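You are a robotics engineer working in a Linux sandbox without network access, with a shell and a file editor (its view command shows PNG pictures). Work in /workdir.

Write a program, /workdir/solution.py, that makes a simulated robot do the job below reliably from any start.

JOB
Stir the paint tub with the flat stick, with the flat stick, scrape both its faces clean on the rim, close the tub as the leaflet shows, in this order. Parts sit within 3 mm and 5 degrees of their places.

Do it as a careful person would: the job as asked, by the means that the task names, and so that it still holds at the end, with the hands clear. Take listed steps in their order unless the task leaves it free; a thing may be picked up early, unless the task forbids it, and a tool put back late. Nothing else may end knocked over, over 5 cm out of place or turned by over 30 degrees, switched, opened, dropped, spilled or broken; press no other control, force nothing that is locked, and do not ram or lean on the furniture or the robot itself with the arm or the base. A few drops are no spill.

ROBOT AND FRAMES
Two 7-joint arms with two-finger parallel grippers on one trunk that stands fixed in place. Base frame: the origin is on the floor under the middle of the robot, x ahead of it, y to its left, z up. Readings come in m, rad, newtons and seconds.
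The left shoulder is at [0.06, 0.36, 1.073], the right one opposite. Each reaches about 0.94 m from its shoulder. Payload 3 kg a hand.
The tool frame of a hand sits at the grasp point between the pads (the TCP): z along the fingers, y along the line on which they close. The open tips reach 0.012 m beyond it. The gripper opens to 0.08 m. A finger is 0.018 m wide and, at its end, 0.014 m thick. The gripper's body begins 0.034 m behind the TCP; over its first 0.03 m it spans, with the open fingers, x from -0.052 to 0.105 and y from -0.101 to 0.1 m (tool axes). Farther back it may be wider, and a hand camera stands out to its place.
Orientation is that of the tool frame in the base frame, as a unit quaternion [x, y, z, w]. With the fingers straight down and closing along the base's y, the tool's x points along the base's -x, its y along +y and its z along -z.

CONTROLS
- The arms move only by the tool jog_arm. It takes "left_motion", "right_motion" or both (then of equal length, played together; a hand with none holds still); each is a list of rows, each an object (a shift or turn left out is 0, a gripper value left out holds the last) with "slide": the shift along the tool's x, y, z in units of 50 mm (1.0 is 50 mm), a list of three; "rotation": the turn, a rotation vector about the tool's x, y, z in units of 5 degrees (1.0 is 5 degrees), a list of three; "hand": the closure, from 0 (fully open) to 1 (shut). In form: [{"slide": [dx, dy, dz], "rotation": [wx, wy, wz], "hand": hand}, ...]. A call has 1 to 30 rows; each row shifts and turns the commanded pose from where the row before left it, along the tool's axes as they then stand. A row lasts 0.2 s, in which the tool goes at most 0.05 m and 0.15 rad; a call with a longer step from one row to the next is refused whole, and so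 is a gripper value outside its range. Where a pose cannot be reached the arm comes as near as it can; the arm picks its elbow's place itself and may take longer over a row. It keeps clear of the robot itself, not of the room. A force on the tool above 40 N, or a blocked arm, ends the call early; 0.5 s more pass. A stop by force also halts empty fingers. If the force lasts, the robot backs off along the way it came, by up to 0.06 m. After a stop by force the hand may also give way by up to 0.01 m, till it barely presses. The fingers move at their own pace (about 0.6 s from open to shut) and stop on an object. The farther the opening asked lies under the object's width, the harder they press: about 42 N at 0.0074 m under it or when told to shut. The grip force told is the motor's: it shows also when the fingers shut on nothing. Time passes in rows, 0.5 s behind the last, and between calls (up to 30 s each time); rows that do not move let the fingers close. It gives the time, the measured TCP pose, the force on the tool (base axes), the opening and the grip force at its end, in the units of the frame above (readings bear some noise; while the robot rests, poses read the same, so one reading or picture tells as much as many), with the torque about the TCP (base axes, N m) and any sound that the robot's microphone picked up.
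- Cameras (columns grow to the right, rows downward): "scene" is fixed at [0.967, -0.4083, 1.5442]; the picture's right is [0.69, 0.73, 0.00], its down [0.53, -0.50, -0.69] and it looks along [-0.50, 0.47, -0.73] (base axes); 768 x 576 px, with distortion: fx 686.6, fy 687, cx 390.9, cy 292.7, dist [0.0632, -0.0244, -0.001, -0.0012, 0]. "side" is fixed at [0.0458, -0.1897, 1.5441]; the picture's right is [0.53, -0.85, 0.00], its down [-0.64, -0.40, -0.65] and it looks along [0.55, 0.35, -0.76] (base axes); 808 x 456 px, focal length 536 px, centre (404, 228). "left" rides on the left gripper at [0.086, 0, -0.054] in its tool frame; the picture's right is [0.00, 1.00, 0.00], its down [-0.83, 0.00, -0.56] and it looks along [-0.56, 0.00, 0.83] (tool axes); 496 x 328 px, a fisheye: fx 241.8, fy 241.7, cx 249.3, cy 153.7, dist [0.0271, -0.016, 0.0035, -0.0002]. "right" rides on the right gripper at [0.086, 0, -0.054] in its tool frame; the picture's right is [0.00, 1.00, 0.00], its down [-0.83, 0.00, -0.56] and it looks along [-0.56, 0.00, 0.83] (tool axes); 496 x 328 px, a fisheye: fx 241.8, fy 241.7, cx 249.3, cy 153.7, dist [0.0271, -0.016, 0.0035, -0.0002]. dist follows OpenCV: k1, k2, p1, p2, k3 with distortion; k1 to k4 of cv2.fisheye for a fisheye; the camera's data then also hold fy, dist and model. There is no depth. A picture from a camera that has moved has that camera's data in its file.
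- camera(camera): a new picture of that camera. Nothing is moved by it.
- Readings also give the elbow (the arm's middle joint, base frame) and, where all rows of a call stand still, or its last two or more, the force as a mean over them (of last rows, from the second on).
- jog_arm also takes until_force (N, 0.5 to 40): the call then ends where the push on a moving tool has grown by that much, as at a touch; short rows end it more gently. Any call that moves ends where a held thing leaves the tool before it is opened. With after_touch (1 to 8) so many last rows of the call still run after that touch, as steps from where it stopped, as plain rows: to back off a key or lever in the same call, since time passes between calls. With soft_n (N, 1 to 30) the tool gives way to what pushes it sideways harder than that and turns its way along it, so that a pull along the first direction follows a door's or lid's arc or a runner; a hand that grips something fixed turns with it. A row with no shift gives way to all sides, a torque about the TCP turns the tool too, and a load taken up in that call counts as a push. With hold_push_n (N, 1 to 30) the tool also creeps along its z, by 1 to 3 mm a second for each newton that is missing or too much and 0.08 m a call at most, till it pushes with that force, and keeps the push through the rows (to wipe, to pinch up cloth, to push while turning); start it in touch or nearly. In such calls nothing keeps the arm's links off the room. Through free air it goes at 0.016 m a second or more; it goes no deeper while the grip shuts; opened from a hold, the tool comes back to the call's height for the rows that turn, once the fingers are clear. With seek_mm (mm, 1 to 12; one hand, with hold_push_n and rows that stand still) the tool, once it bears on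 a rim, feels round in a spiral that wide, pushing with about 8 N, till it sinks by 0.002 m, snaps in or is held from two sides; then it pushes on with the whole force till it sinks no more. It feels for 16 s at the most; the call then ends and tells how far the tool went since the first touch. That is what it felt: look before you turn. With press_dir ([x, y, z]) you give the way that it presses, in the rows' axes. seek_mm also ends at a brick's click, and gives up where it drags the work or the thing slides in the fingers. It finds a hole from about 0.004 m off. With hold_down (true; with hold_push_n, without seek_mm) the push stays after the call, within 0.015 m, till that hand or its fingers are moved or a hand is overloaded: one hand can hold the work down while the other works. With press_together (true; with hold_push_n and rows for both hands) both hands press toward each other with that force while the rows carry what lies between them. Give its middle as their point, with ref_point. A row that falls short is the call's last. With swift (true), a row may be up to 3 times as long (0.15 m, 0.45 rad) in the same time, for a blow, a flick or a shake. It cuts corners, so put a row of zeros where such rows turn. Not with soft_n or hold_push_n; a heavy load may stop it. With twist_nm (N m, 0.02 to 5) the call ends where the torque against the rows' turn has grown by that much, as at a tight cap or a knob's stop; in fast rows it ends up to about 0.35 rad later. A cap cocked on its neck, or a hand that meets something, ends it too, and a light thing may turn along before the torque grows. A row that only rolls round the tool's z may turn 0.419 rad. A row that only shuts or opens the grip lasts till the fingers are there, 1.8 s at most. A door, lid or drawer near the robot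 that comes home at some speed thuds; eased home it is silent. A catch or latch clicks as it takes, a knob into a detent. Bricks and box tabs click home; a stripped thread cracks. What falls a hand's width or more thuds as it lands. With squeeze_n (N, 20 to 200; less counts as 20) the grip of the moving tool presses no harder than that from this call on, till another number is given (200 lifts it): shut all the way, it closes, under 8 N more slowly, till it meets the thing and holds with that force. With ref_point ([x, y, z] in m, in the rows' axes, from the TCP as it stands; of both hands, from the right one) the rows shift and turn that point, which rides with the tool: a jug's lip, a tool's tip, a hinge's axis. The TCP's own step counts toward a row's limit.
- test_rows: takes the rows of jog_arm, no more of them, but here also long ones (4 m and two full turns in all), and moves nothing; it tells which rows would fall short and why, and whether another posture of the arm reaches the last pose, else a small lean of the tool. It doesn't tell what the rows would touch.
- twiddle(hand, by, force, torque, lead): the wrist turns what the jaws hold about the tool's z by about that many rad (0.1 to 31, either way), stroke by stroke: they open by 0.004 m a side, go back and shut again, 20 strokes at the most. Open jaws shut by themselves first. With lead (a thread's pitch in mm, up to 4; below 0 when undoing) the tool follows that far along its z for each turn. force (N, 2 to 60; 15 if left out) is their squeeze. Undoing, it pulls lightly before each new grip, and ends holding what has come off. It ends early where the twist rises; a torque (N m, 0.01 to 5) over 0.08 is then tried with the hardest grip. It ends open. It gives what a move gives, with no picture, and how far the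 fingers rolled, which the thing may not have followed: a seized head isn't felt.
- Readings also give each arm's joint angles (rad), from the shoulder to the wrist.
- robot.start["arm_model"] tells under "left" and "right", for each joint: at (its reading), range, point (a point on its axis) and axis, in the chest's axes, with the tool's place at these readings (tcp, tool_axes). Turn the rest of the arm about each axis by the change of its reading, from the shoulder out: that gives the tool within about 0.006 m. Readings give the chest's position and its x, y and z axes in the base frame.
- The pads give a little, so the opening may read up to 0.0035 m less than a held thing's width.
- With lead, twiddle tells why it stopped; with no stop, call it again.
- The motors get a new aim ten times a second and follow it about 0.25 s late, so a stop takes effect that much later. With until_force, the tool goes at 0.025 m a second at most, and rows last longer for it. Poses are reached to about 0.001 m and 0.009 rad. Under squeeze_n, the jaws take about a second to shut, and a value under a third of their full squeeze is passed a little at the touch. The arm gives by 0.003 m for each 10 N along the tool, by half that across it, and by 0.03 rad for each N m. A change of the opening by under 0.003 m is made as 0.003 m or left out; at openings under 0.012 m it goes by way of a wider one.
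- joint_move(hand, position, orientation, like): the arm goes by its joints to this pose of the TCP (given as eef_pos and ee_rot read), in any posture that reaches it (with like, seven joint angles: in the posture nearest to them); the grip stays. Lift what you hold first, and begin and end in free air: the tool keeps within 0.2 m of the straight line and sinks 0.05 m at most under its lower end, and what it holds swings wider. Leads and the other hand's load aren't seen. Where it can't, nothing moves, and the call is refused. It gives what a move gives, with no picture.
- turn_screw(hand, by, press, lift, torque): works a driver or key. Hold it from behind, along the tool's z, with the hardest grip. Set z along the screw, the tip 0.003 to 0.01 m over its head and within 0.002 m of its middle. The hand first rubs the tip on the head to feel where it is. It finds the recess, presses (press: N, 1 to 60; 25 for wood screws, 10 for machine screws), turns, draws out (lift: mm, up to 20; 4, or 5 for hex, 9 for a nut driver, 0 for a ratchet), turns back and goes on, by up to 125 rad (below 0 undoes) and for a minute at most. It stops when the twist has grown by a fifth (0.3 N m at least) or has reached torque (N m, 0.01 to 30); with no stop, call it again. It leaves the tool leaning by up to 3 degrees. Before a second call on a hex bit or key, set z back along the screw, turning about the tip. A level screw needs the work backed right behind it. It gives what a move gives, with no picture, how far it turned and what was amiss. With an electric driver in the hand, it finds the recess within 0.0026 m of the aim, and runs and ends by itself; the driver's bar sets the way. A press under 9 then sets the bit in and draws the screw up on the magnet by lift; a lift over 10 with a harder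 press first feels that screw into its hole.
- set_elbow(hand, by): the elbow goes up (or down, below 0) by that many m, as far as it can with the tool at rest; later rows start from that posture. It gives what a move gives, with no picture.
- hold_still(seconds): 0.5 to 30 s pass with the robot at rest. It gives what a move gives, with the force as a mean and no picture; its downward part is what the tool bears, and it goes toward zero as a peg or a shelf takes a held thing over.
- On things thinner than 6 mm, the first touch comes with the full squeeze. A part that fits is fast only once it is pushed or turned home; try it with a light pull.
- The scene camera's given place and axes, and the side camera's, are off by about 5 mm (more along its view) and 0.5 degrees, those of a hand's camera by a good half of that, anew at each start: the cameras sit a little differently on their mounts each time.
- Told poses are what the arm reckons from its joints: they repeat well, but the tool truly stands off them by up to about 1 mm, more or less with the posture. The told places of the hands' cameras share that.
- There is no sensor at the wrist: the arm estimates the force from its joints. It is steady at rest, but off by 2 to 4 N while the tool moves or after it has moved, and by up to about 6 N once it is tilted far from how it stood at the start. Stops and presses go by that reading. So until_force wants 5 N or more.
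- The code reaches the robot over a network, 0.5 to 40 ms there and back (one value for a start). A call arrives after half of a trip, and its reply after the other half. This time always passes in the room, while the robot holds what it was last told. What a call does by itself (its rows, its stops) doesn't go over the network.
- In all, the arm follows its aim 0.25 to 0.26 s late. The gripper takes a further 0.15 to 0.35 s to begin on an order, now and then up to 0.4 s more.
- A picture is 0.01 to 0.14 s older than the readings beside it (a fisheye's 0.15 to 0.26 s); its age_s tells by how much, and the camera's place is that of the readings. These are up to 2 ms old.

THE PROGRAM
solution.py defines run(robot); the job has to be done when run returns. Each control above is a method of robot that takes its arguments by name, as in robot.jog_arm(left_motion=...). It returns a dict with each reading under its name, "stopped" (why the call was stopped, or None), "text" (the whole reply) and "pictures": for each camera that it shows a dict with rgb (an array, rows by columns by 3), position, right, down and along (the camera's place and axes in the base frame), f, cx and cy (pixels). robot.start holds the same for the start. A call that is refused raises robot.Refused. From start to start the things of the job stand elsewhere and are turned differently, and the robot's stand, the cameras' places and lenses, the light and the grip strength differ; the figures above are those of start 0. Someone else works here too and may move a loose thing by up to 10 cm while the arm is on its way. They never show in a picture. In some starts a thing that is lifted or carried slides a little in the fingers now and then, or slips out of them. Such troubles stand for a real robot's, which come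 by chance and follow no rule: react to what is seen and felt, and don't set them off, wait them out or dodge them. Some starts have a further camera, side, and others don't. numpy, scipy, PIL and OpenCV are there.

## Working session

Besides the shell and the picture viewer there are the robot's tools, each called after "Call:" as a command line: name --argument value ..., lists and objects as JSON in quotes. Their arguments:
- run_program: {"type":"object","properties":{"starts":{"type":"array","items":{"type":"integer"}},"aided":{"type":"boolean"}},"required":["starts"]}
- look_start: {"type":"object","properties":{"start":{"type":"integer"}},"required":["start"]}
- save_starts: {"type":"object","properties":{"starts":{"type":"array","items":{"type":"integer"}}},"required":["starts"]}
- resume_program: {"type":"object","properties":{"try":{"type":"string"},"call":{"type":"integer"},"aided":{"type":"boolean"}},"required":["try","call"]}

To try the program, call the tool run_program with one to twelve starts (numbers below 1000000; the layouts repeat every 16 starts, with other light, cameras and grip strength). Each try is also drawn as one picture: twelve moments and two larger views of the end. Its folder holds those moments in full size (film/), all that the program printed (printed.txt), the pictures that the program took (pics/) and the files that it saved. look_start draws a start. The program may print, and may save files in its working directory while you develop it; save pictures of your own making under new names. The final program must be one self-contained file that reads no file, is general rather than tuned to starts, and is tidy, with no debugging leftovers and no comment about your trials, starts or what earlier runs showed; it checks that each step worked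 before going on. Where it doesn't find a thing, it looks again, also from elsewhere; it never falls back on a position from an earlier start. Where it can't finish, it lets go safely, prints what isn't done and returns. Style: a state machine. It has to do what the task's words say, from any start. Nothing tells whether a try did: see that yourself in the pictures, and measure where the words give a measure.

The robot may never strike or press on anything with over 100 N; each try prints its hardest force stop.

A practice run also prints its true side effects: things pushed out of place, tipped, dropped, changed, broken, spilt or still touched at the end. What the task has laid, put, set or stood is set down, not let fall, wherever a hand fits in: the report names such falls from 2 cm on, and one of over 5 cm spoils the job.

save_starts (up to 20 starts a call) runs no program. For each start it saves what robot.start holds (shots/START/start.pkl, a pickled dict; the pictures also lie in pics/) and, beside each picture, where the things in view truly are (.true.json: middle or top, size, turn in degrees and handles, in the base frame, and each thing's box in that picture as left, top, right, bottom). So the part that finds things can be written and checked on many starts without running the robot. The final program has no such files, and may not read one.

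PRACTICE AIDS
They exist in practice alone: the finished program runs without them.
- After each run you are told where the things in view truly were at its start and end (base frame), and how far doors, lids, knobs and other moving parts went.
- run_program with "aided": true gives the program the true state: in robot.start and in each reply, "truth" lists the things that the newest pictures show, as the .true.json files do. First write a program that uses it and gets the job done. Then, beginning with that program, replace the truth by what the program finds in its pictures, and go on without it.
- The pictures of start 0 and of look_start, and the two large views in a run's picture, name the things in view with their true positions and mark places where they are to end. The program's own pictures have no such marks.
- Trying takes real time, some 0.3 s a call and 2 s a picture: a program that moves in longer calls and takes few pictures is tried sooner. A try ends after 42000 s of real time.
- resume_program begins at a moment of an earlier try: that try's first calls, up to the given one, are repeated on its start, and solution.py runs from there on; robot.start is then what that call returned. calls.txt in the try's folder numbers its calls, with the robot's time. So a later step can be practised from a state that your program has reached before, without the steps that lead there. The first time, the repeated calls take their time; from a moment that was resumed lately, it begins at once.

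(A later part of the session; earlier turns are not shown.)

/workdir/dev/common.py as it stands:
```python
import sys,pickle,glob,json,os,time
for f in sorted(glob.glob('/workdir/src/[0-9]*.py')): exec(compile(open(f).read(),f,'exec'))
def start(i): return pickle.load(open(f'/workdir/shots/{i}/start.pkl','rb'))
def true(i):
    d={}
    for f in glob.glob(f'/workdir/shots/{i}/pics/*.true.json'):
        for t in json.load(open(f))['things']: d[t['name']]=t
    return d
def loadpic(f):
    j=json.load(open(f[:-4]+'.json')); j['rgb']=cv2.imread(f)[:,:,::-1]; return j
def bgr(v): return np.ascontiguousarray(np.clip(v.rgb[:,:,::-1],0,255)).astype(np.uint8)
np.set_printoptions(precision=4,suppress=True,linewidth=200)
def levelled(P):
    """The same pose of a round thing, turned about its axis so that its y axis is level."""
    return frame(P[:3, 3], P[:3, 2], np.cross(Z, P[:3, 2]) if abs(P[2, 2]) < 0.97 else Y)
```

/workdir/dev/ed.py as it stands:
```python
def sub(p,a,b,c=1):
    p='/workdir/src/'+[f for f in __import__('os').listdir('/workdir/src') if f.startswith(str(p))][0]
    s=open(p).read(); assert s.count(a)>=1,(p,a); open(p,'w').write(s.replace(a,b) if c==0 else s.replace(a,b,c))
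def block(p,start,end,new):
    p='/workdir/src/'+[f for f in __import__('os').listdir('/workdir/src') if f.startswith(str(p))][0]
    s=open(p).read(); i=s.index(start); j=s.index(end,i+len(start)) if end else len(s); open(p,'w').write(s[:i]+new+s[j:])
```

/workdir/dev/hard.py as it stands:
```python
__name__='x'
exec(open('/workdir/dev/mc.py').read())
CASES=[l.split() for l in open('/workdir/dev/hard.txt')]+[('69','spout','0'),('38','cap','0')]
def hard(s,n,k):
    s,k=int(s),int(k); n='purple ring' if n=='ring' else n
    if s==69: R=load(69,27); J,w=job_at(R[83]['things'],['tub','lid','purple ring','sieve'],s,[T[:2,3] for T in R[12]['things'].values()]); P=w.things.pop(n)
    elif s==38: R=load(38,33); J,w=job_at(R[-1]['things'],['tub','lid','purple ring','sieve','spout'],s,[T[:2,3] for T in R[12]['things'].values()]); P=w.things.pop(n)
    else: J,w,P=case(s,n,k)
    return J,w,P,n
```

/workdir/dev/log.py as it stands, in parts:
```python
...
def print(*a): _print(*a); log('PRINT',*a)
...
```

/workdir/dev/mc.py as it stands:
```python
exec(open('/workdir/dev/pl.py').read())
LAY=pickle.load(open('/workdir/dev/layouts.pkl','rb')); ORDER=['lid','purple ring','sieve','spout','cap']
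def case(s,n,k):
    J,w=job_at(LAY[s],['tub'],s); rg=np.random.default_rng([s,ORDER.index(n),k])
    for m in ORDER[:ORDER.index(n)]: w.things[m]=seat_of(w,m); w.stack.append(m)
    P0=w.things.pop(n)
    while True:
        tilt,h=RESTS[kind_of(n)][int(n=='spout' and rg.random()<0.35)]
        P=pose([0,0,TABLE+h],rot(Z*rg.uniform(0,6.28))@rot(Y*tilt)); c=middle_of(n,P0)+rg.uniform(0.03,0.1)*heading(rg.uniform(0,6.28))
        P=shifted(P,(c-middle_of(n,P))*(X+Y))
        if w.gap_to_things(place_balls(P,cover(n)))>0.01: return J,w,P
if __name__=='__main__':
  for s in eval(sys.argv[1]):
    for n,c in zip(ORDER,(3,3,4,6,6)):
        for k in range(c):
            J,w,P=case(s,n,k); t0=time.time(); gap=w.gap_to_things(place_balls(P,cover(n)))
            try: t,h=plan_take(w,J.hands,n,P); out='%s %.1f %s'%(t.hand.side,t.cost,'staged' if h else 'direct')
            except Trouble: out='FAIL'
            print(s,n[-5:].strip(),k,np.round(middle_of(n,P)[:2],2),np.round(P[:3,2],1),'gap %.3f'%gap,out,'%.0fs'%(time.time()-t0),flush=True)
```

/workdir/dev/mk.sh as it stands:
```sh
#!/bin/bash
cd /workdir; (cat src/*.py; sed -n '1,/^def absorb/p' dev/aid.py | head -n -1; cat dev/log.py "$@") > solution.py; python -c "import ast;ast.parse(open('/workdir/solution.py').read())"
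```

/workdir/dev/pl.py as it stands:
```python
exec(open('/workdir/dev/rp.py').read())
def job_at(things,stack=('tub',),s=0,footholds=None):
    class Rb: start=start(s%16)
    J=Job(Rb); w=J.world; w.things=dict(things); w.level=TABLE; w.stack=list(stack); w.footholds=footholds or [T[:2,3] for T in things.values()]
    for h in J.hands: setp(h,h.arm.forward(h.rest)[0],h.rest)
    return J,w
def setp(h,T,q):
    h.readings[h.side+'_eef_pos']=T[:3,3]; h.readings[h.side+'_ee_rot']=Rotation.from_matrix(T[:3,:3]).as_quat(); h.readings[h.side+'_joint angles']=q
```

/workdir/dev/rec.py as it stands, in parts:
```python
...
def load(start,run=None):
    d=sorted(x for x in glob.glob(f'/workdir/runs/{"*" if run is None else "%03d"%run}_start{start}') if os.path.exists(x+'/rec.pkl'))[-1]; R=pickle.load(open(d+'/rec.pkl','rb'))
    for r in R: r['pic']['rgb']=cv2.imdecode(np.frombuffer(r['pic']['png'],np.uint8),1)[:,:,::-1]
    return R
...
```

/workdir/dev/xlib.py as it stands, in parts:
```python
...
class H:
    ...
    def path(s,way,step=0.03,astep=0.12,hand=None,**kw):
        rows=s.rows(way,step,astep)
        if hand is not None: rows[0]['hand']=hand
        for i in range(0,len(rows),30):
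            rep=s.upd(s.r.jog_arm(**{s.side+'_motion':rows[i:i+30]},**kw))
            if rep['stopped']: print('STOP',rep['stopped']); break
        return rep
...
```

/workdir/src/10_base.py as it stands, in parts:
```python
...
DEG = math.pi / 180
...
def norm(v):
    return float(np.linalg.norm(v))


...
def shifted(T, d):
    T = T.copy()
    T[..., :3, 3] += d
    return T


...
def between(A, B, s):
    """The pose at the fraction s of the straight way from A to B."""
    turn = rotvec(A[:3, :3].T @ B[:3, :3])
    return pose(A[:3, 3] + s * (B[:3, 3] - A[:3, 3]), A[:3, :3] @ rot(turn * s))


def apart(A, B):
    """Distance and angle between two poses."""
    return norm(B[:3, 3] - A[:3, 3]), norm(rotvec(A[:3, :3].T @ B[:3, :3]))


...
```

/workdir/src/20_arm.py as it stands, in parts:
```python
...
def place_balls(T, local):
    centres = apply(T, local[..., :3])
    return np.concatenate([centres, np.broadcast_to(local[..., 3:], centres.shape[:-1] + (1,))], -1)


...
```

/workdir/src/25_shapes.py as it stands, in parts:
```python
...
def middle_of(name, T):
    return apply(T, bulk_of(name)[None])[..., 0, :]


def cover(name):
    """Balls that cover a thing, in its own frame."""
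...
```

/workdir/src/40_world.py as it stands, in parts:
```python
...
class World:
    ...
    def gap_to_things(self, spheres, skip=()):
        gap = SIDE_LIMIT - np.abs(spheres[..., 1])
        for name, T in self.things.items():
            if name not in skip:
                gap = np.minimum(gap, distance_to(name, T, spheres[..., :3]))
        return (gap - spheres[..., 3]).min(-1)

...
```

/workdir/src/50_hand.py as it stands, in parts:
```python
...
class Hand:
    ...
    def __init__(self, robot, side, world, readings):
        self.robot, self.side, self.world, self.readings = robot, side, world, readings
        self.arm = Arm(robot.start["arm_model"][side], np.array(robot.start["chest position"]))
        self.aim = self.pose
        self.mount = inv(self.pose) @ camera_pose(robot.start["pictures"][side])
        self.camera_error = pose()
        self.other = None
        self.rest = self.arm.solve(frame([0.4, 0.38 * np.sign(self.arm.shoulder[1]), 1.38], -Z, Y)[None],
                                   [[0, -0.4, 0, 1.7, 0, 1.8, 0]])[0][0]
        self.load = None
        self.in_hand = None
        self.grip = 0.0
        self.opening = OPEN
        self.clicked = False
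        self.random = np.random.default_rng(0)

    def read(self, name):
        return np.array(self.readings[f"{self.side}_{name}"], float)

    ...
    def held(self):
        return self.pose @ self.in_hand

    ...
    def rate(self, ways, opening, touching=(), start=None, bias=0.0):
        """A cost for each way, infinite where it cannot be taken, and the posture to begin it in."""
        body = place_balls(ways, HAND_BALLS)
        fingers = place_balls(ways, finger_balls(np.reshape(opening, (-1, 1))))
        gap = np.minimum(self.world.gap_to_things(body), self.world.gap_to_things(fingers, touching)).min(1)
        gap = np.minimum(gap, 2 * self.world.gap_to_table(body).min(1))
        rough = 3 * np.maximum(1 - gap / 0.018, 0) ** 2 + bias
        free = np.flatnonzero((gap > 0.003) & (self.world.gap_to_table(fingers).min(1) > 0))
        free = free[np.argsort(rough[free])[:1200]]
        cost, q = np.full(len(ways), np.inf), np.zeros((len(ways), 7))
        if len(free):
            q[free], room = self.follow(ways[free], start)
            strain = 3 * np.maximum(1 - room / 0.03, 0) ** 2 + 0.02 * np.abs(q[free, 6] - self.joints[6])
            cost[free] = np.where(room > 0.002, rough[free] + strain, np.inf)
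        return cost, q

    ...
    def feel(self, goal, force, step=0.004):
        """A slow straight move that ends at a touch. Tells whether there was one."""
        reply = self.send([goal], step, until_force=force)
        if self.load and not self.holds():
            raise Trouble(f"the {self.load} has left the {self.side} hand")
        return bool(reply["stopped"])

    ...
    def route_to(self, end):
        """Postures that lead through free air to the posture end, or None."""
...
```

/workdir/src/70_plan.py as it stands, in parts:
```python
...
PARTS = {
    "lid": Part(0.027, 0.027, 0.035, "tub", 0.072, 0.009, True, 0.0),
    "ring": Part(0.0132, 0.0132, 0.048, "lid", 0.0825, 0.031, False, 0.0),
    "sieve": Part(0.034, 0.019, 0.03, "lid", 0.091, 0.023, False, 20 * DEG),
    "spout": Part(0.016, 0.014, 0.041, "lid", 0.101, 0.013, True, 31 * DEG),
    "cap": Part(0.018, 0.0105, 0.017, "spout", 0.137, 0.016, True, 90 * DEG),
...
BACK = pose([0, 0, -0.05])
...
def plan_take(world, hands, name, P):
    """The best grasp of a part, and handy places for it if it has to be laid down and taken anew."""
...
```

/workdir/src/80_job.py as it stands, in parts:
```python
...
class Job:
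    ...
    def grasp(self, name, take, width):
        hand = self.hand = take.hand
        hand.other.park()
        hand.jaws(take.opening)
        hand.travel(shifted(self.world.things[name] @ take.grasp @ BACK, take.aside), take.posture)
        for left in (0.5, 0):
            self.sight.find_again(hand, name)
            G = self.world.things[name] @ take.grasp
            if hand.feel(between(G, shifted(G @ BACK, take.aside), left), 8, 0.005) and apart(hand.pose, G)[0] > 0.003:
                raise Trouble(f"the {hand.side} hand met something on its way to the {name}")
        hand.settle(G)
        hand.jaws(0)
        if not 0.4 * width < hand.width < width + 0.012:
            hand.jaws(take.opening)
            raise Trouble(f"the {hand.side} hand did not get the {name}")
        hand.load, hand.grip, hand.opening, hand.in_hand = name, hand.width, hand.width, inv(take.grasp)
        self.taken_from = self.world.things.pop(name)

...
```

```bash
cd /workdir; cat dev/rec.py | head -30; cat > /tmp/disp.py <<'E'
import glob,pickle,numpy as np,os
np.set_printoptions(precision=3,suppress=True,linewidth=200)
for d in sorted(glob.glob('/workdir/runs/0*')):
    run=int(os.path.basename(d)[:3])
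    if run<20 or 29<=run<=35 or not os.path.exists(d+'/rec.pkl'): continue
    R=pickle.load(open(d+'/rec.pkl','rb')); first={}; held=set(); out=[]
    for r in R:
        if r.get('load'): held.add(r['load'])
        for n,T in r.get('things',{}).items():
            if n in held: continue
            if n not in first: first[n]=T
            elif np.linalg.norm((T-first[n])[:2,3])>0.025:
                out.append('%s %s -> %s d %.3f t %.0f'%(n,first[n][:2,3],T[:2,3],np.linalg.norm((T-first[n])[:2,3]),r.get('time',0))); first[n]=T
    print(os.path.basename(d),len(R),out)
E
python3 /tmp/disp.py
```

```text
exec(open('/workdir/dev/common.py').read())
def load(start,run=None):
    d=sorted(x for x in glob.glob(f'/workdir/runs/{"*" if run is None else "%03d"%run}_start{start}') if os.path.exists(x+'/rec.pkl'))[-1]; R=pickle.load(open(d+'/rec.pkl','rb'))
    for r in R: r['pic']['rgb']=cv2.imdecode(np.frombuffer(r['pic']['png'],np.uint8),1)[:,:,::-1]
    return R
def sheet(ims,labels,cols=4,scale=1.0,out='/workdir/my/m.png'):
    ims=[cv2.resize(np.ascontiguousarray(i),None,fx=scale,fy=scale,interpolation=cv2.INTER_CUBIC if scale>1 else cv2.INTER_AREA) for i in ims]
    h=max(i.shape[0] for i in ims); w=max(i.shape[1] for i in ims); rows=(len(ims)+cols-1)//cols
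    M=np.zeros((rows*h,cols*w,3),np.uint8)
    for k,(im,l) in enumerate(zip(ims,labels)):
        cv2.putText(im,str(l),(4,14),0,0.45,(0,255,0),1); M[k//cols*h:k//cols*h+im.shape[0],k%cols*w:k%cols*w+im.shape[1]]=im
    cv2.imwrite(out,M)
def show(rs,cols=4,scale=1.0): sheet([r['pic']['rgb'][:,:,::-1].copy() for r in rs],[r['tag'] for r in rs],cols,scale)
def tagged(R,*tags): return [r for r in R if r['tag'].startswith(tags)]
class FH:
    def __init__(s,side): s.side=side; s.camera_error=pose(); s.load=None; s.other=s if 0 else type('O',(),dict(load=None))()
def views_of(R):
    H={k:FH(k) for k in('left','right')}
    for r in R:
        h=H[r['side']]; h.pose=r['tool']; h.width=r['width']; r['v']=View(r['pic'],h)
    return H
def draw(w,v,poses,k=2,centre=None,size=None,out=400,mask=False):
    if centre is None: M=np.array([[1/k,0,-.5+.5/k],[0,1/k,-.5+.5/k]]); shape=(496*k,328*k)
    else:
        u=v.project(centre); s=size/norm(centre-v.eye)*242; M=np.array([[2*s/out,0,u[0]-s],[0,2*s/out,u[1]-s]]); shape=(out,out)
    im=cv2.warpAffine(bgr(v),M,shape,flags=cv2.INTER_CUBIC|cv2.WARP_INVERSE_MAP)
    if centre is not None: im=(255*(im/max(np.percentile(im,98),1)).clip(0,1)**0.8).astype(np.uint8)
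    for n,T in poses.items():
        p,t,seen=(a[0] for a in outline(n,T[None],v.eye,size_of(n)/(10 if centre is not None else 6))); vis=w.in_sight(v,p,n)
        for q,a,b in zip((v.project(p)-M[:,2])/M[0,0],seen,vis):
020_start50 184 ['glass [0.805 0.091] -> [0.685 0.075] d 0.120 t 549', 'glass [0.685 0.075] -> [0.799 0.095] d 0.115 t 562', 'spout [0.499 0.065] -> [ 0.47 -0.  ] d 0.072 t 799']
020_start51 124 []
020_start52 111 []
020_start53 169 []
023_start48 111 ['cap [ 0.711 -0.074] -> [ 0.654 -0.092] d 0.059 t 545']
023_start51 100 []
025_start54 20 []
025_start55 20 []
025_start56 20 []
025_start57 20 []
025_start58 20 []
025_start59 20 []
025_start60 20 []
025_start61 20 []
025_start62 20 []
025_start63 20 []
026_start48 106 []
026_start64 75 []
027_start65 105 []
027_start66 110 []
027_start67 122 []
027_start68 108 ['cap [ 0.586 -0.062] -> [ 0.68  -0.065] d 0.094 t 772']
027_start69 113 ['spout [ 0.83  -0.028] -> [0.845 0.016] d 0.047 t 678']
027_start70 103 []
027_start71 101 []
027_start72 112 ['purple ring [0.563 0.223] -> [0.541 0.166] d 0.060 t 555']
028_start73 104 []
028_start74 137 ['lid [ 0.547 -0.082] -> [ 0.596 -0.067] d 0.051 t 445']
028_start75 108 []
028_start76 117 []
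028_start77 129 []
028_start78 95 ['lid [ 0.429 -0.098] -> [ 0.456 -0.008] d 0.094 t 460']
028_start79 114 []
028_start80 96 []
036_start81 90 []
036_start82 106 []
036_start83 140 ['sieve [0.808 0.065] -> [0.83  0.126] d 0.065 t 752']
036_start84 90 []
036_start85 98 []
036_start86 117 ['lid [ 0.563 -0.122] -> [ 0.476 -0.103] d 0.090 t 483']
036_start87 125 ['cap [ 0.566 -0.047] -> [0.637 0.003] d 0.087 t 816']
036_start88 102 []
```

```bash
cd /workdir && cat > /tmp/h4.py <<'E'
exec(open('/workdir/dev/hard.py').read())
np.set_printoptions(precision=2,suppress=True,linewidth=200)
for k in ('sieve','spout'): PARTS[k]=PARTS[k]._replace(skew=float(sys.argv[1])*DEG)
cases=[('69','spout','0'),('6','sieve','1'),('10','sieve','0'),('10','sieve','2'),('5','spout','4'),('13','spout','0'),('13','spout','3'),('13','spout','4')]
for c in cases:
    J,w,P,n=hard(*c)
    t0=time.time()
    try:
        t,h=plan_take(w,J.hands,n,P); out='%s %.1f %s %s %s'%(t.hand.side,t.cost,'staged' if h else 'direct',np.round(t.aside[:2],3),t.posture)
        out+=' z %s skew %.0f'%((P@t.grasp)[:3,2],math.asin(abs(t.grasp[2,1]))/DEG)
        w.things[n]=P; t.hand.opening=t.opening; out+=' route %s'%(t.hand.route_to(t.posture) is not None); del w.things[n]
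    except Trouble: out='FAIL'
    print(c,middle_of(n,P)[:2],out,'%.0fs'%(time.time()-t0),flush=True)
E
(python3 /tmp/h4.py 50 > /tmp/a.txt 2>&1 & python3 /tmp/h4.py 90 > /tmp/b.txt 2>&1; wait); cat /tmp/a.txt /tmp/b.txt; grep -h "take .* skew [1-8][0-9]" -B3 runs/0[23]*/log.txt | grep -A3 "take_part \['s" | grep "take " | head -30
```

```text
('69', 'spout', '0') [0.86 0.02] FAIL 16s
('6', 'sieve', '1') [0.61 0.16] left 4.4 staged [ 0. -0.] [ 0.47  0.68 -0.07  1.78 -0.19  0.98 -0.5 ] z [-0.17  0.3  -0.94] skew 49 route True 5s
('10', 'sieve', '0') [ 0.93 -0.02] FAIL 15s
('10', 'sieve', '2') [0.89 0.02] FAIL 15s
('5', 'spout', '4') [ 0.9  -0.04] FAIL 15s
('13', 'spout', '0') [0.78 0.08] left 5.6 staged [ 0. -0.] [ 0.52  1.21 -0.1   0.79 -0.23  1.24 -2.21] z [ 0.06  0.32 -0.95] skew 47 route True 5s
('13', 'spout', '3') [0.92 0.02] FAIL 17s
('13', 'spout', '4') [0.88 0.07] FAIL 13s
('69', 'spout', '0') [0.86 0.02] FAIL 18s
('6', 'sieve', '1') [0.61 0.16] left 3.5 staged [-0. -0.] [ 0.6   0.57 -0.18  2.04 -0.44  0.63 -1.1 ] z [ 0.12  0.32 -0.94] skew 75 route True 5s
('10', 'sieve', '0') [ 0.93 -0.02] FAIL 17s
('10', 'sieve', '2') [0.89 0.02] FAIL 19s
('5', 'spout', '4') [ 0.9  -0.04] FAIL 20s
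('13', 'spout', '0') [0.78 0.08] left 5.6 staged [ 0. -0.] [ 0.52  1.21 -0.1   0.79 -0.23  1.24 -2.21] z [ 0.06  0.32 -0.95] skew 47 route True 6s
('13', 'spout', '3') [0.92 0.02] FAIL 20s
('13', 'spout', '4') [0.88 0.07] FAIL 20s
   take left cost 2.78 lean 110 skew 10 roll 0 staged
   take left cost 5.75 lean -82 skew 18 roll 24 staged
   take right cost 4.17 lean -102 skew 28 roll -8 staged
   take left cost 2.80 lean 110 skew 10 roll 0 staged
```

```bash
cd /workdir && python3 - <<'E'
exec(open('/workdir/dev/ed.py').read())
sub(80,'''            if hand.feel(between(G, shifted(G @ BACK, take.aside), left), 8, 0.005) and apart(hand.pose, G)[0] > 0.003:
                raise''','''            goal = between(G, shifted(G @ BACK, take.aside), left)
            touched = hand.feel(goal, 8, 0.005)
            if apart(hand.pose, goal)[0] > (0.003 if touched else 0.005):
                hand.barred.append(G)
                raise''')
sub(50,'''        self.clicked = False
        self.random''','''        self.clicked = False
        self.barred = []  # Tool poses that something kept the hand from reaching.
        self.random''')
sub(50,'''        rough = 3 * np.maximum(1 - gap / 0.018, 0) ** 2 + bias
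''','''        rough = 3 * np.maximum(1 - gap / 0.018, 0) ** 2 + bias
        for T in self.barred:
            rough += 3 * (np.abs(ways - T) < [0.3, 0.3, 0.3, 0.02]).all((2, 3)).any(1)
''')
E
cat > /tmp/h5.py <<'E'
exec(open('/workdir/dev/hard.py').read())
np.set_printoptions(precision=2,suppress=True,linewidth=200)
R=load(83,36); J,w=job_at(R[93]['things'],['tub','lid','purple ring'],83,[T[:2,3] for T in R[12]['things'].values()]); n='sieve'; P=w.things.pop(n)
for i in range(4):
    t,h=plan_take(w,J.hands,n,P); G=P@t.grasp; print(t.hand.side,'%.2f'%t.cost,G[:3,2],G[:3,1],t.posture); t.hand.barred.append(G)
E
python3 /tmp/h5.py
cat > /tmp/mc3.py <<'E'
__name__='x'
exec(open('/workdir/dev/mc.py').read().replace('rg.uniform(0.03,0.1)','rg.uniform(0.05,0.1)'))
for k in range(100,116):
  for s in eval(sys.argv[1]):
    for n in ORDER:
        J,w,P=case(s,n,k); m=middle_of(n,P); reach=min(norm(m-h.arm.shoulder) for h in J.hands); gap=w.gap_to_things(place_balls(P,cover(n)))
        if reach>0.94: out='far'
        elif m[0]<0.7 and gap>0.06: out='easy'
        else:
            try: t,h=plan_take(w,J.hands,n,P); out='%s %.1f %s'%(t.hand.side,t.cost,'staged' if h else 'direct')
            except Trouble:
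                del w.things['stick']
                try: plan_take(w,J.hands,n,P); out='FAIL stick'
                except Trouble: out='FAIL'
        print(s,n[-5:].strip(),k,np.round(m[:2],2),np.round(P[:3,2],1),'reach %.3f gap %.3f'%(reach,gap),out,flush=True)
E
(nohup nice python3 /tmp/mc3.py "range(16)" > /tmp/mc_c.txt 2>&1 &) ; dev/mk.sh
```

```text
left 0.23 [ 0.05 -0.34 -0.94] [0.99 0.15 0.  ] [ 0.37  1.1  -0.25  1.04  0.67  0.98 -1.53]
left 0.23 [ 0.05 -0.34 -0.94] [-0.99 -0.15  0.  ] [ 0.37  1.1  -0.25  1.04  0.67  0.98  1.61]
left 0.42 [ 0.26 -0.59 -0.77] [-0.92 -0.4   0.  ] [ 0.22  0.97 -0.02  1.36  1.06  0.66  1.37]
left 0.73 [ 0.4  -0.3  -0.87] [0.59 0.8  0.  ] [-0.09  0.97  0.42  1.54 -0.32  0.22 -0.27]
```

Call:
run_program --starts '[83,89,90,91,92,93,94,95,96]'

```text
start 83: the program ran to its end; ended at 864 s after 571 calls; force stops 0; side effects: none; picture: runs/037_start83/film.png
truly, at the start (base frame, m): flat stick middle [0.681, 0.022, 0.849], turned -122.0 degrees; paint tub middle [0.51, 0.018, 0.786], turned 0.0 degrees; purple ring middle [0.617, 0.128, 0.746], turned 34.0 degrees; sieve middle [0.808, 0.065, 0.755], turned -97.0 degrees; tub lid middle [0.342, -0.081, 0.76], turned 127.0 degrees; spout middle [0.543, -0.125, 0.76], turned 156.0 degrees; spout cap middle [0.729, -0.057, 0.748], turned -135.0 degrees; leaflet middle [0.458, 0.346, 0.873], turned -5.0 degrees; drip glass middle [0.672, 0.007, 0.79], turned -32.0 degrees
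truly, at the end (base frame, m): flat stick middle [0.68, 0.023, 0.847], turned -123.0 degrees; paint tub middle [0.51, 0.017, 0.786], turned -1.0 degrees; purple ring middle [0.511, 0.016, 0.836], turned 18.0 degrees; sieve middle [0.51, 0.016, 0.852], turned -105.0 degrees; tub lid middle [0.51, 0.017, 0.839], turned 126.0 degrees; spout middle [0.51, 0.017, 0.873], turned 81.0 degrees; spout cap middle [0.51, 0.017, 0.894], turned 67.0 degrees
The paint is stirred, the stick is scraped and the tub is closed.

start 89: the program ran to its end; ended at 787 s after 503 calls; force stops 0; side effects: none; picture: runs/037_start89/film.png
truly, at the start (base frame, m): flat stick middle [0.671, 0.126, 0.849], turned -105.0 degrees; paint tub middle [0.51, 0.018, 0.786], turned 0.0 degrees; purple ring middle [0.57, 0.148, 0.746], turned -111.0 degrees; sieve middle [0.466, 0.178, 0.755], turned 77.0 degrees; tub lid middle [0.48, -0.134, 0.76], turned 92.0 degrees; spout middle [0.707, -0.015, 0.76], turned -72.0 degrees; spout cap middle [0.65, -0.033, 0.748], turned 78.0 degrees; leaflet middle [0.57, 0.342, 0.873], turned -9.0 degrees; drip glass middle [0.667, 0.109, 0.79], turned -15.0 degrees
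truly, at the end (base frame, m): flat stick middle [0.671, 0.126, 0.845], turned -105.0 degrees; paint tub middle [0.51, 0.018, 0.786], turned 0.0 degrees; purple ring middle [0.509, 0.018, 0.836], turned -112.0 degrees; sieve middle [0.51, 0.018, 0.852], turned 69.0 degrees; tub lid middle [0.51, 0.018, 0.839], turned 107.0 degrees; spout middle [0.51, 0.018, 0.873], turned -105.0 degrees; spout cap middle [0.51, 0.018, 0.894], turned -100.0 degrees
The paint is stirred, the stick is scraped and the tub is closed.

start 90: the program ran to its end; ended at 892 s after 578 calls; force stops 0; side effects: none; picture: runs/037_start90/film.png
truly, at the start (base frame, m): flat stick middle [0.658, 0.191, 0.849], turned -127.0 degrees; paint tub middle [0.56, 0.068, 0.786], turned 0.0 degrees; purple ring middle [0.38, -0.001, 0.746], turned -44.0 degrees; sieve middle [0.855, -0.011, 0.755], turned -138.0 degrees; tub lid middle [0.547, -0.081, 0.76], turned -16.0 degrees; spout middle [0.738, -0.067, 0.76], turned 26.0 degrees; spout cap middle [0.515, 0.2, 0.748], turned -147.0 degrees; leaflet middle [0.542, 0.373, 0.873], turned 1.0 degrees; drip glass middle [0.648, 0.177, 0.79], turned -37.0 degrees; yellow ring middle [0.375, 0.183, 0.746], turned 0.0 degrees; green ring middle [0.335, 0.103, 0.746], turned 0.0 degrees
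truly, at the end (base frame, m): flat stick middle [0.66, 0.19, 0.849], turned -125.0 degrees; paint tub middle [0.559, 0.068, 0.786], turned 0.0 degrees; purple ring middle [0.559, 0.068, 0.836], turned -47.0 degrees; sieve middle [0.559, 0.067, 0.852], turned -121.0 degrees; tub lid middle [0.559, 0.068, 0.839], turned -8.0 degrees; spout middle [0.559, 0.068, 0.873], turned 75.0 degrees; spout cap middle [0.559, 0.068, 0.894], turned 129.0 degrees
The paint is stirred, the stick is scraped and the tub is closed.

start 91: the program ran to its end; ended at 825 s after 543 calls; force stops 0; side effects: none; picture: runs/037_start91/film.png
truly, at the start (base frame, m): flat stick middle [0.687, 0.104, 0.849], turned -64.0 degrees; paint tub middle [0.51, 0.018, 0.786], turned 0.0 degrees; purple ring middle [0.301, -0.042, 0.746], turned -152.0 degrees; sieve middle [0.77, 0.108, 0.755], turned 110.0 degrees; tub lid middle [0.658, -0.124, 0.76], turned 82.0 degrees; spout middle [0.559, 0.124, 0.756], turned 87.0 degrees; spout cap middle [0.622, 0.101, 0.748], turned 54.0 degrees; leaflet middle [0.484, 0.329, 0.873], turned 7.0 degrees; yellow ring middle [0.325, 0.133, 0.746], turned 0.0 degrees; drip glass middle [0.694, 0.089, 0.79], turned 26.0 degrees
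truly, at the end (base frame, m): flat stick middle [0.687, 0.104, 0.846], turned -65.0 degrees; paint tub middle [0.511, 0.018, 0.786], turned -1.0 degrees; purple ring middle [0.511, 0.018, 0.836], turned 176.0 degrees; sieve middle [0.511, 0.018, 0.852], turned 98.0 degrees; tub lid middle [0.511, 0.018, 0.839], turned 93.0 degrees; spout middle [0.511, 0.018, 0.873], turned -66.0 degrees; spout cap middle [0.511, 0.018, 0.894], turned 98.0 degrees
The paint is stirred, the stick is scraped and the tub is closed.

start 92: the program ran to its end; ended at 890 s after 595 calls; force stops 0; side effects: none; picture: runs/037_start92/film.png
truly, at the start (base frame, m): flat stick middle [0.531, 0.155, 0.849], turned -89.0 degrees; paint tub middle [0.51, 0.018, 0.786], turned 0.0 degrees; purple ring middle [0.402, 0.15, 0.746], turned 20.0 degrees; sieve middle [0.405, 0.037, 0.755], turned -106.0 degrees; tub lid middle [0.305, -0.044, 0.76], turned -1.0 degrees; spout middle [0.78, 0.045, 0.76], turned -32.0 degrees; spout cap middle [0.69, 0.062, 0.748], turned -165.0 degrees; leaflet middle [0.496, 0.338, 0.873], turned 6.0 degrees; drip glass middle [0.531, 0.138, 0.79], turned 1.0 degrees; yellow ring middle [0.325, 0.133, 0.746], turned 0.0 degrees
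truly, at the end (base frame, m): flat stick middle [0.529, 0.155, 0.846], turned -84.0 degrees; paint tub middle [0.51, 0.017, 0.786], turned 5.0 degrees; purple ring middle [0.51, 0.017, 0.836], turned -4.0 degrees; sieve middle [0.51, 0.017, 0.852], turned -61.0 degrees; tub lid middle [0.51, 0.017, 0.839], turned -15.0 degrees; spout middle [0.51, 0.017, 0.873], turned 39.0 degrees; spout cap middle [0.51, 0.017, 0.894], turned -45.0 degrees
Trying again: the purple ring is not seen where it was.
The paint is stirred, the stick is scraped and the tub is closed.

start 93: the program ran to its end; ended at 373 s after 186 calls; force stops 0; side effects: none; picture: runs/037_start93/film.png
truly, at the start (base frame, m): flat stick middle [0.832, 0.144, 0.849], turned -123.0 degrees; paint tub middle [0.66, 0.068, 0.786], turned 0.0 degrees; purple ring middle [0.554, 0.121, 0.746], turned -108.0 degrees; sieve middle [0.736, -0.098, 0.755], turned -30.0 degrees; tub lid middle [0.497, -0.074, 0.76], turned 130.0 degrees; spout middle [0.842, 0.02, 0.76], turned 36.0 degrees; spout cap middle [0.733, 0.163, 0.748], turned -138.0 degrees; leaflet middle [0.663, 0.347, 0.873], turned 6.0 degrees; yellow ring middle [0.475, 0.183, 0.746], turned 0.0 degrees; green ring middle [0.435, 0.103, 0.746], turned 0.0 degrees
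truly, at the end (base frame, m): flat stick middle [0.832, 0.144, 0.846], turned -122.0 degrees; paint tub middle [0.659, 0.067, 0.786], turned 0.0 degrees; purple ring middle [0.554, 0.121, 0.746], turned -108.0 degrees; sieve middle [0.736, -0.098, 0.755], turned -30.0 degrees; tub lid middle [0.497, -0.074, 0.76], turned 130.0 degrees; spout middle [0.842, 0.02, 0.76], turned 36.0 degrees; spout cap middle [0.733, 0.163, 0.748], turned -138.0 degrees
Trying again: the stick cannot be worked from this grasp.
Trying again: the stick cannot be worked from this grasp.
Trying again: the stick cannot be worked from this grasp.
Trying again: the stick cannot be worked from this grasp.
Trying again: the stick cannot be worked from this grasp.
Trying again: the stick cannot be worked from this grasp.
Trying again: the stick cannot be worked from this grasp.
Trying again: the stick cannot be worked from this grasp.
Not done: scrape the stick, put the stick back, fit the lid, fit the purple ring, fit the sieve, fit the spout, fit the cap

start 94: the program ran to its end; ended at 748 s after 477 calls; force stops 0; side effects: none; picture: runs/037_start94/film.png
truly, at the start (base frame, m): flat stick middle [0.789, -0.014, 0.849], turned -106.0 degrees; paint tub middle [0.61, 0.018, 0.786], turned 0.0 degrees; purple ring middle [0.609, -0.091, 0.746], turned -41.0 degrees; sieve middle [0.54, 0.14, 0.755], turned -167.0 degrees; tub lid middle [0.429, -0.098, 0.76], turned 145.0 degrees; spout middle [0.704, -0.089, 0.76], turned -75.0 degrees; spout cap middle [0.541, -0.109, 0.748], turned -155.0 degrees; leaflet middle [0.65, 0.322, 0.873], turned 2.0 degrees; yellow ring middle [0.425, 0.133, 0.746], turned 0.0 degrees
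truly, at the end (base frame, m): flat stick middle [0.791, -0.014, 0.848], turned -109.0 degrees; paint tub middle [0.611, 0.017, 0.786], turned -1.0 degrees; purple ring middle [0.612, 0.017, 0.836], turned -7.0 degrees; sieve middle [0.611, 0.018, 0.852], turned -177.0 degrees; tub lid middle [0.611, 0.017, 0.839], turned 166.0 degrees; spout middle [0.611, 0.017, 0.873], turned -180.0 degrees; spout cap middle [0.611, 0.017, 0.894], turned 120.0 degrees
The paint is stirred, the stick is scraped and the tub is closed.

start 95: the program ran to its end; ended at 828 s after 531 calls; force stops 0; side effects: none; picture: runs/037_start95/film.png
truly, at the start (base frame, m): flat stick middle [0.773, 0.061, 0.849], turned -100.0 degrees; paint tub middle [0.61, 0.018, 0.786], turned 0.0 degrees; purple ring middle [0.676, -0.119, 0.746], turned -98.0 degrees; sieve middle [0.504, 0.026, 0.755], turned -5.0 degrees; tub lid middle [0.425, -0.095, 0.76], turned -127.0 degrees; spout middle [0.655, 0.142, 0.76], turned -153.0 degrees; spout cap middle [0.532, 0.128, 0.748], turned 121.0 degrees; leaflet middle [0.656, 0.319, 0.873], turned 5.0 degrees; yellow ring middle [0.425, 0.133, 0.746], turned 0.0 degrees; green ring middle [0.385, 0.053, 0.746], turned 0.0 degrees
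truly, at the end (base frame, m): flat stick middle [0.774, 0.061, 0.846], turned -102.0 degrees; paint tub middle [0.61, 0.017, 0.786], turned 0.0 degrees; purple ring middle [0.61, 0.017, 0.836], turned -86.0 degrees; sieve middle [0.609, 0.017, 0.852], turned 31.0 degrees; tub lid middle [0.61, 0.017, 0.839], turned -112.0 degrees; spout middle [0.61, 0.017, 0.873], turned 96.0 degrees; spout cap middle [0.61, 0.017, 0.894], turned -60.0 degrees
The paint is stirred, the stick is scraped and the tub is closed.

start 96: the program ran to its end; ended at 698 s after 469 calls; force stops 0; side effects: none; picture: runs/037_start96/film.png
truly, at the start (base frame, m): flat stick middle [0.682, 0.089, 0.849], turned -80.0 degrees; paint tub middle [0.56, 0.018, 0.786], turned 0.0 degrees; purple ring middle [0.409, 0.037, 0.746], turned 7.0 degrees; sieve middle [0.513, 0.142, 0.755], turned -89.0 degrees; tub lid middle [0.416, -0.095, 0.76], turned 171.0 degrees; spout middle [0.774, -0.024, 0.76], turned -125.0 degrees; spout cap middle [0.708, -0.084, 0.748], turned 80.0 degrees; leaflet middle [0.516, 0.347, 0.873], turned -9.0 degrees; drip glass middle [0.685, 0.072, 0.79], turned 10.0 degrees
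truly, at the end (base frame, m): flat stick middle [0.681, 0.089, 0.847], turned -76.0 degrees; paint tub middle [0.56, 0.017, 0.786], turned -2.0 degrees; purple ring middle [0.56, 0.017, 0.836], turned 9.0 degrees; sieve middle [0.56, 0.017, 0.852], turned -98.0 degrees; tub lid middle [0.56, 0.017, 0.839], turned -179.0 degrees; spout middle [0.56, 0.017, 0.873], turned -105.0 degrees; spout cap middle [0.56, 0.017, 0.894], turned -135.0 degrees
The paint is stirred, the stick is scraped and the tub is closed.
```

```bash
cd /workdir && grep -c leant runs/037_*/log.txt; cut -c1-200 runs/037_start93/log.txt | sed -n '14,75p'; wc -l /tmp/mc_c.txt; grep -c far /tmp/mc_c.txt; grep FAIL /tmp/mc_c.txt
```

```text
runs/037_start83/log.txt:0
runs/037_start89/log.txt:0
runs/037_start90/log.txt:0
runs/037_start91/log.txt:0
runs/037_start92/log.txt:0
runs/037_start93/log.txt:0
runs/037_start94/log.txt:0
runs/037_start95/log.txt:0
runs/037_start96/log.txt:0
      fit #0-11 cap 0.73 [0.7255 0.1565 0.7484] 
      fit #0-11 sieve 0.59 [ 0.7363 -0.0986  0.74  ] 
> take_stick ['stir the paint'] t 69.8 real 231
      fit #12-13 stick 0.83 [0.8182 0.1242 0.7527] 
   take left cost 0.12 lean -15 skew 0 roll -14 
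      settle #14 stick 0.76 moved [ 0.  -0.2 -0. ] 0.2deg 
      settle #15 stick 0.80 moved [ 0.2  0.2 -0. ] 0.1deg 
   width 0.0019 grip 24.8
> stir ['stir the paint'] t 119.1 real 275
      fit #16 stick 0.88 [0.8227 0.1298 0.8578] 
      stick grip [  0.5  -0.  172. ] lean -15.0 
      settle #17 tub 0.48 moved [ 0.3 -0.5  0. ] 0.0deg 
      pale_share 0.000
> scrape ['scrape the stick'] t 182.5 real 1694
      fit #19 stick 0.86 [0.6608 0.0668 0.8573] 
      stick grip [  0.1   0.  172. ] lean -15.0 
      settle #20 tub 0.47 moved [1.1 0.2 0. ] 0.0deg 
> scrape ['scrape the stick'] t 208.0 real 1782
      fit #21 stick 0.85 [0.6623 0.0679 0.8582] 
      stick grip [  0.1  -0.  172. ] lean -15.2 
      settle #22 tub 0.53 moved [-0.7  0.   0. ] 0.0deg 
> scrape ['scrape the stick'] t 231.8 real 1881
      fit #23 stick 0.85 [0.6615 0.0676 0.8591] 
      stick grip [  0.7   0.  172. ] lean -15.3 
      settle #24 tub 0.49 moved [-0.8 -0.9  0. ] 0.0deg 
> scrape ['scrape the stick'] t 252.6 real 1916
      fit #25 stick 0.84 [0.6603 0.0669 0.8589] 
      stick grip [  0.5   0.  172. ] lean -15.3 
      settle #26 tub 0.53 moved [0.9 1.3 0. ] 0.0deg 
> scrape ['scrape the stick'] t 273.7 real 1951
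      fit #27 stick 0.84 [0.6608 0.0684 0.8597] 
      stick grip [  0.5   0.  172. ] lean -15.4 
      settle #28 tub 0.39 moved [ 0.6 -0.6  0. ] 0.0deg 
> scrape ['scrape the stick'] t 294.9 real 1990
      fit #29 stick 0.84 [0.662  0.0677 0.8587] 
      stick grip [  0.1   0.  172. ] lean -15.3 
      settle #30 tub 0.52 moved [-0.5  0.9  0. ] 0.0deg 
> scrape ['scrape the stick'] t 316.6 real 2029
> check_stick ['scrape the stick'] t 316.6 real 2029
      stick grip [  0.1   0.  172. ] lean -15.3 NO VIEW
      stick grip [  0.1   0.  172. ] lean -15.3 NO VIEW
PRINT Trying again: the stick cannot be worked from this grasp.
> recover ['scrape the stick'] t 320.4 real 2040
> scrape ['scrape the stick'] t 323.7 real 2044
> check_stick ['scrape the stick'] t 323.7 real 2044
      stick grip [  0.1   0.  172. ] lean -15.3 NO VIEW
PRINT Trying again: the stick cannot be worked from this grasp.
> recover ['scrape the stick'] t 323.7 real 2047
> scrape ['scrape the stick'] t 326.8 real 2051
> check_stick ['scrape the stick'] t 326.8 real 2051
      stick grip [  0.1   0.  172. ] lean -15.3 NO VIEW
PRINT Trying again: the stick cannot be worked from this grasp.
> recover ['scrape the stick'] t 326.8 real 2054
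> scrape ['scrape the stick'] t 329.9 real 2058
> check_stick ['scrape the stick'] t 329.9 real 2058
      stick grip [  0.1   0.  172. ] lean -15.3 NO VIEW
PRINT Trying again: the stick cannot be worked from this grasp.
> recover ['scrape the stick'] t 329.9 real 2062
> scrape ['scrape the stick'] t 333.0 real 2066
> check_stick ['scrape the stick'] t 333.0 real 2066
      stick grip [  0.1   0.  172. ] lean -15.3 NO VIEW
PRINT Trying again: the stick cannot be worked from this grasp.
1063 /tmp/mc_c.txt
18
4 spout 100 [0.85 0.08] [-0.9 -0.1 -0.5] reach 0.897 gap 0.015 FAIL
5 spout 100 [ 0.87 -0.01] [-0.1 -1.   0. ] reach 0.936 gap 0.184 FAIL stick
11 sieve 100 [0.85 0.09] [ 0.8 -0.6  0.2] reach 0.895 gap 0.118 FAIL stick
13 spout 100 [0.81 0.07] [-0. -1.  0.] reach 0.861 gap 0.015 FAIL stick
13 cap 100 [0.77 0.12] [0.8 0.6 0. ] reach 0.815 gap 0.021 FAIL
14 sieve 100 [0.59 0.18] [ 1.  -0.1  0.2] reach 0.642 gap 0.025 FAIL
6 cap 101 [0.79 0.1 ] [0.9 0.5 0. ] reach 0.842 gap 0.016 FAIL
7 sieve 101 [0.57 0.3 ] [ 1.  -0.2  0.2] reach 0.602 gap 0.023 FAIL
11 sieve 101 [0.84 0.05] [-0.4  0.9  0.2] reach 0.897 gap 0.109 FAIL stick
14 sieve 101 [0.51 0.2 ] [-0.9 -0.4  0.2] reach 0.576 gap 0.012 FAIL stick
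4 spout 102 [0.86 0.06] [-0.2  1.   0. ] reach 0.915 gap 0.038 FAIL
13 cap 102 [0.78 0.09] [ 1.  -0.3  0. ] reach 0.837 gap 0.028 FAIL
8 sieve 103 [0.87 0.03] [ 0.9 -0.5  0.2] reach 0.928 gap 0.126 FAIL
13 cap 103 [0.77 0.1 ] [ 1.  -0.1  0. ] reach 0.827 gap 0.026 FAIL
7 sieve 104 [0.56 0.3 ] [-1.   0.1  0.2] reach 0.600 gap 0.020 FAIL
0 spout 105 [0.85 0.03] [ 0.6 -0.8  0. ] reach 0.910 gap 0.124 FAIL stick
13 cap 105 [0.76 0.11] [-0.9 -0.3  0. ] reach 0.814 gap 0.027 FAIL
13 cap 106 [0.78 0.09] [0.3 1.  0. ] reach 0.837 gap 0.026 FAIL
6 cap 107 [0.8  0.25] [ 0.9 -0.4  0. ] reach 0.818 gap 0.013 FAIL
13 spout 107 [0.76 0.06] [ 0.3 -1.   0. ] reach 0.823 gap 0.014 FAIL
13 cap 107 [0.75 0.07] [-0.7  0.7  0. ] reach 0.813 gap 0.014 FAIL
13 cap 108 [0.82 0.22] [0.9 0.4 0. ] reach 0.834 gap 0.035 FAIL
12 ring 109 [0.49 0.19] [0. 0. 1.] reach 0.565 gap 0.019 FAIL stick
0 sieve 110 [0.61 0.15] [ 1.  -0.1  0.2] reach 0.671 gap 0.051 FAIL
6 cap 110 [0.8  0.09] [0. 1. 0.] reach 0.847 gap 0.011 FAIL
7 sieve 110 [0.57 0.29] [-1.  -0.   0.2] reach 0.609 gap 0.022 FAIL
13 cap 110 [0.81 0.21] [-0.2 -1.   0. ] reach 0.833 gap 0.035 FAIL
4 sieve 112 [0.67 0.02] [-0.9 -0.4  0.2] reach 0.763 gap 0.018 FAIL
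4 spout 112 [0.74 0.08] [-0.4  0.9  0. ] reach 0.799 gap 0.016 FAIL
9 ring 112 [0.61 0.11] [0. 0. 1.] reach 0.683 gap 0.012 FAIL
```

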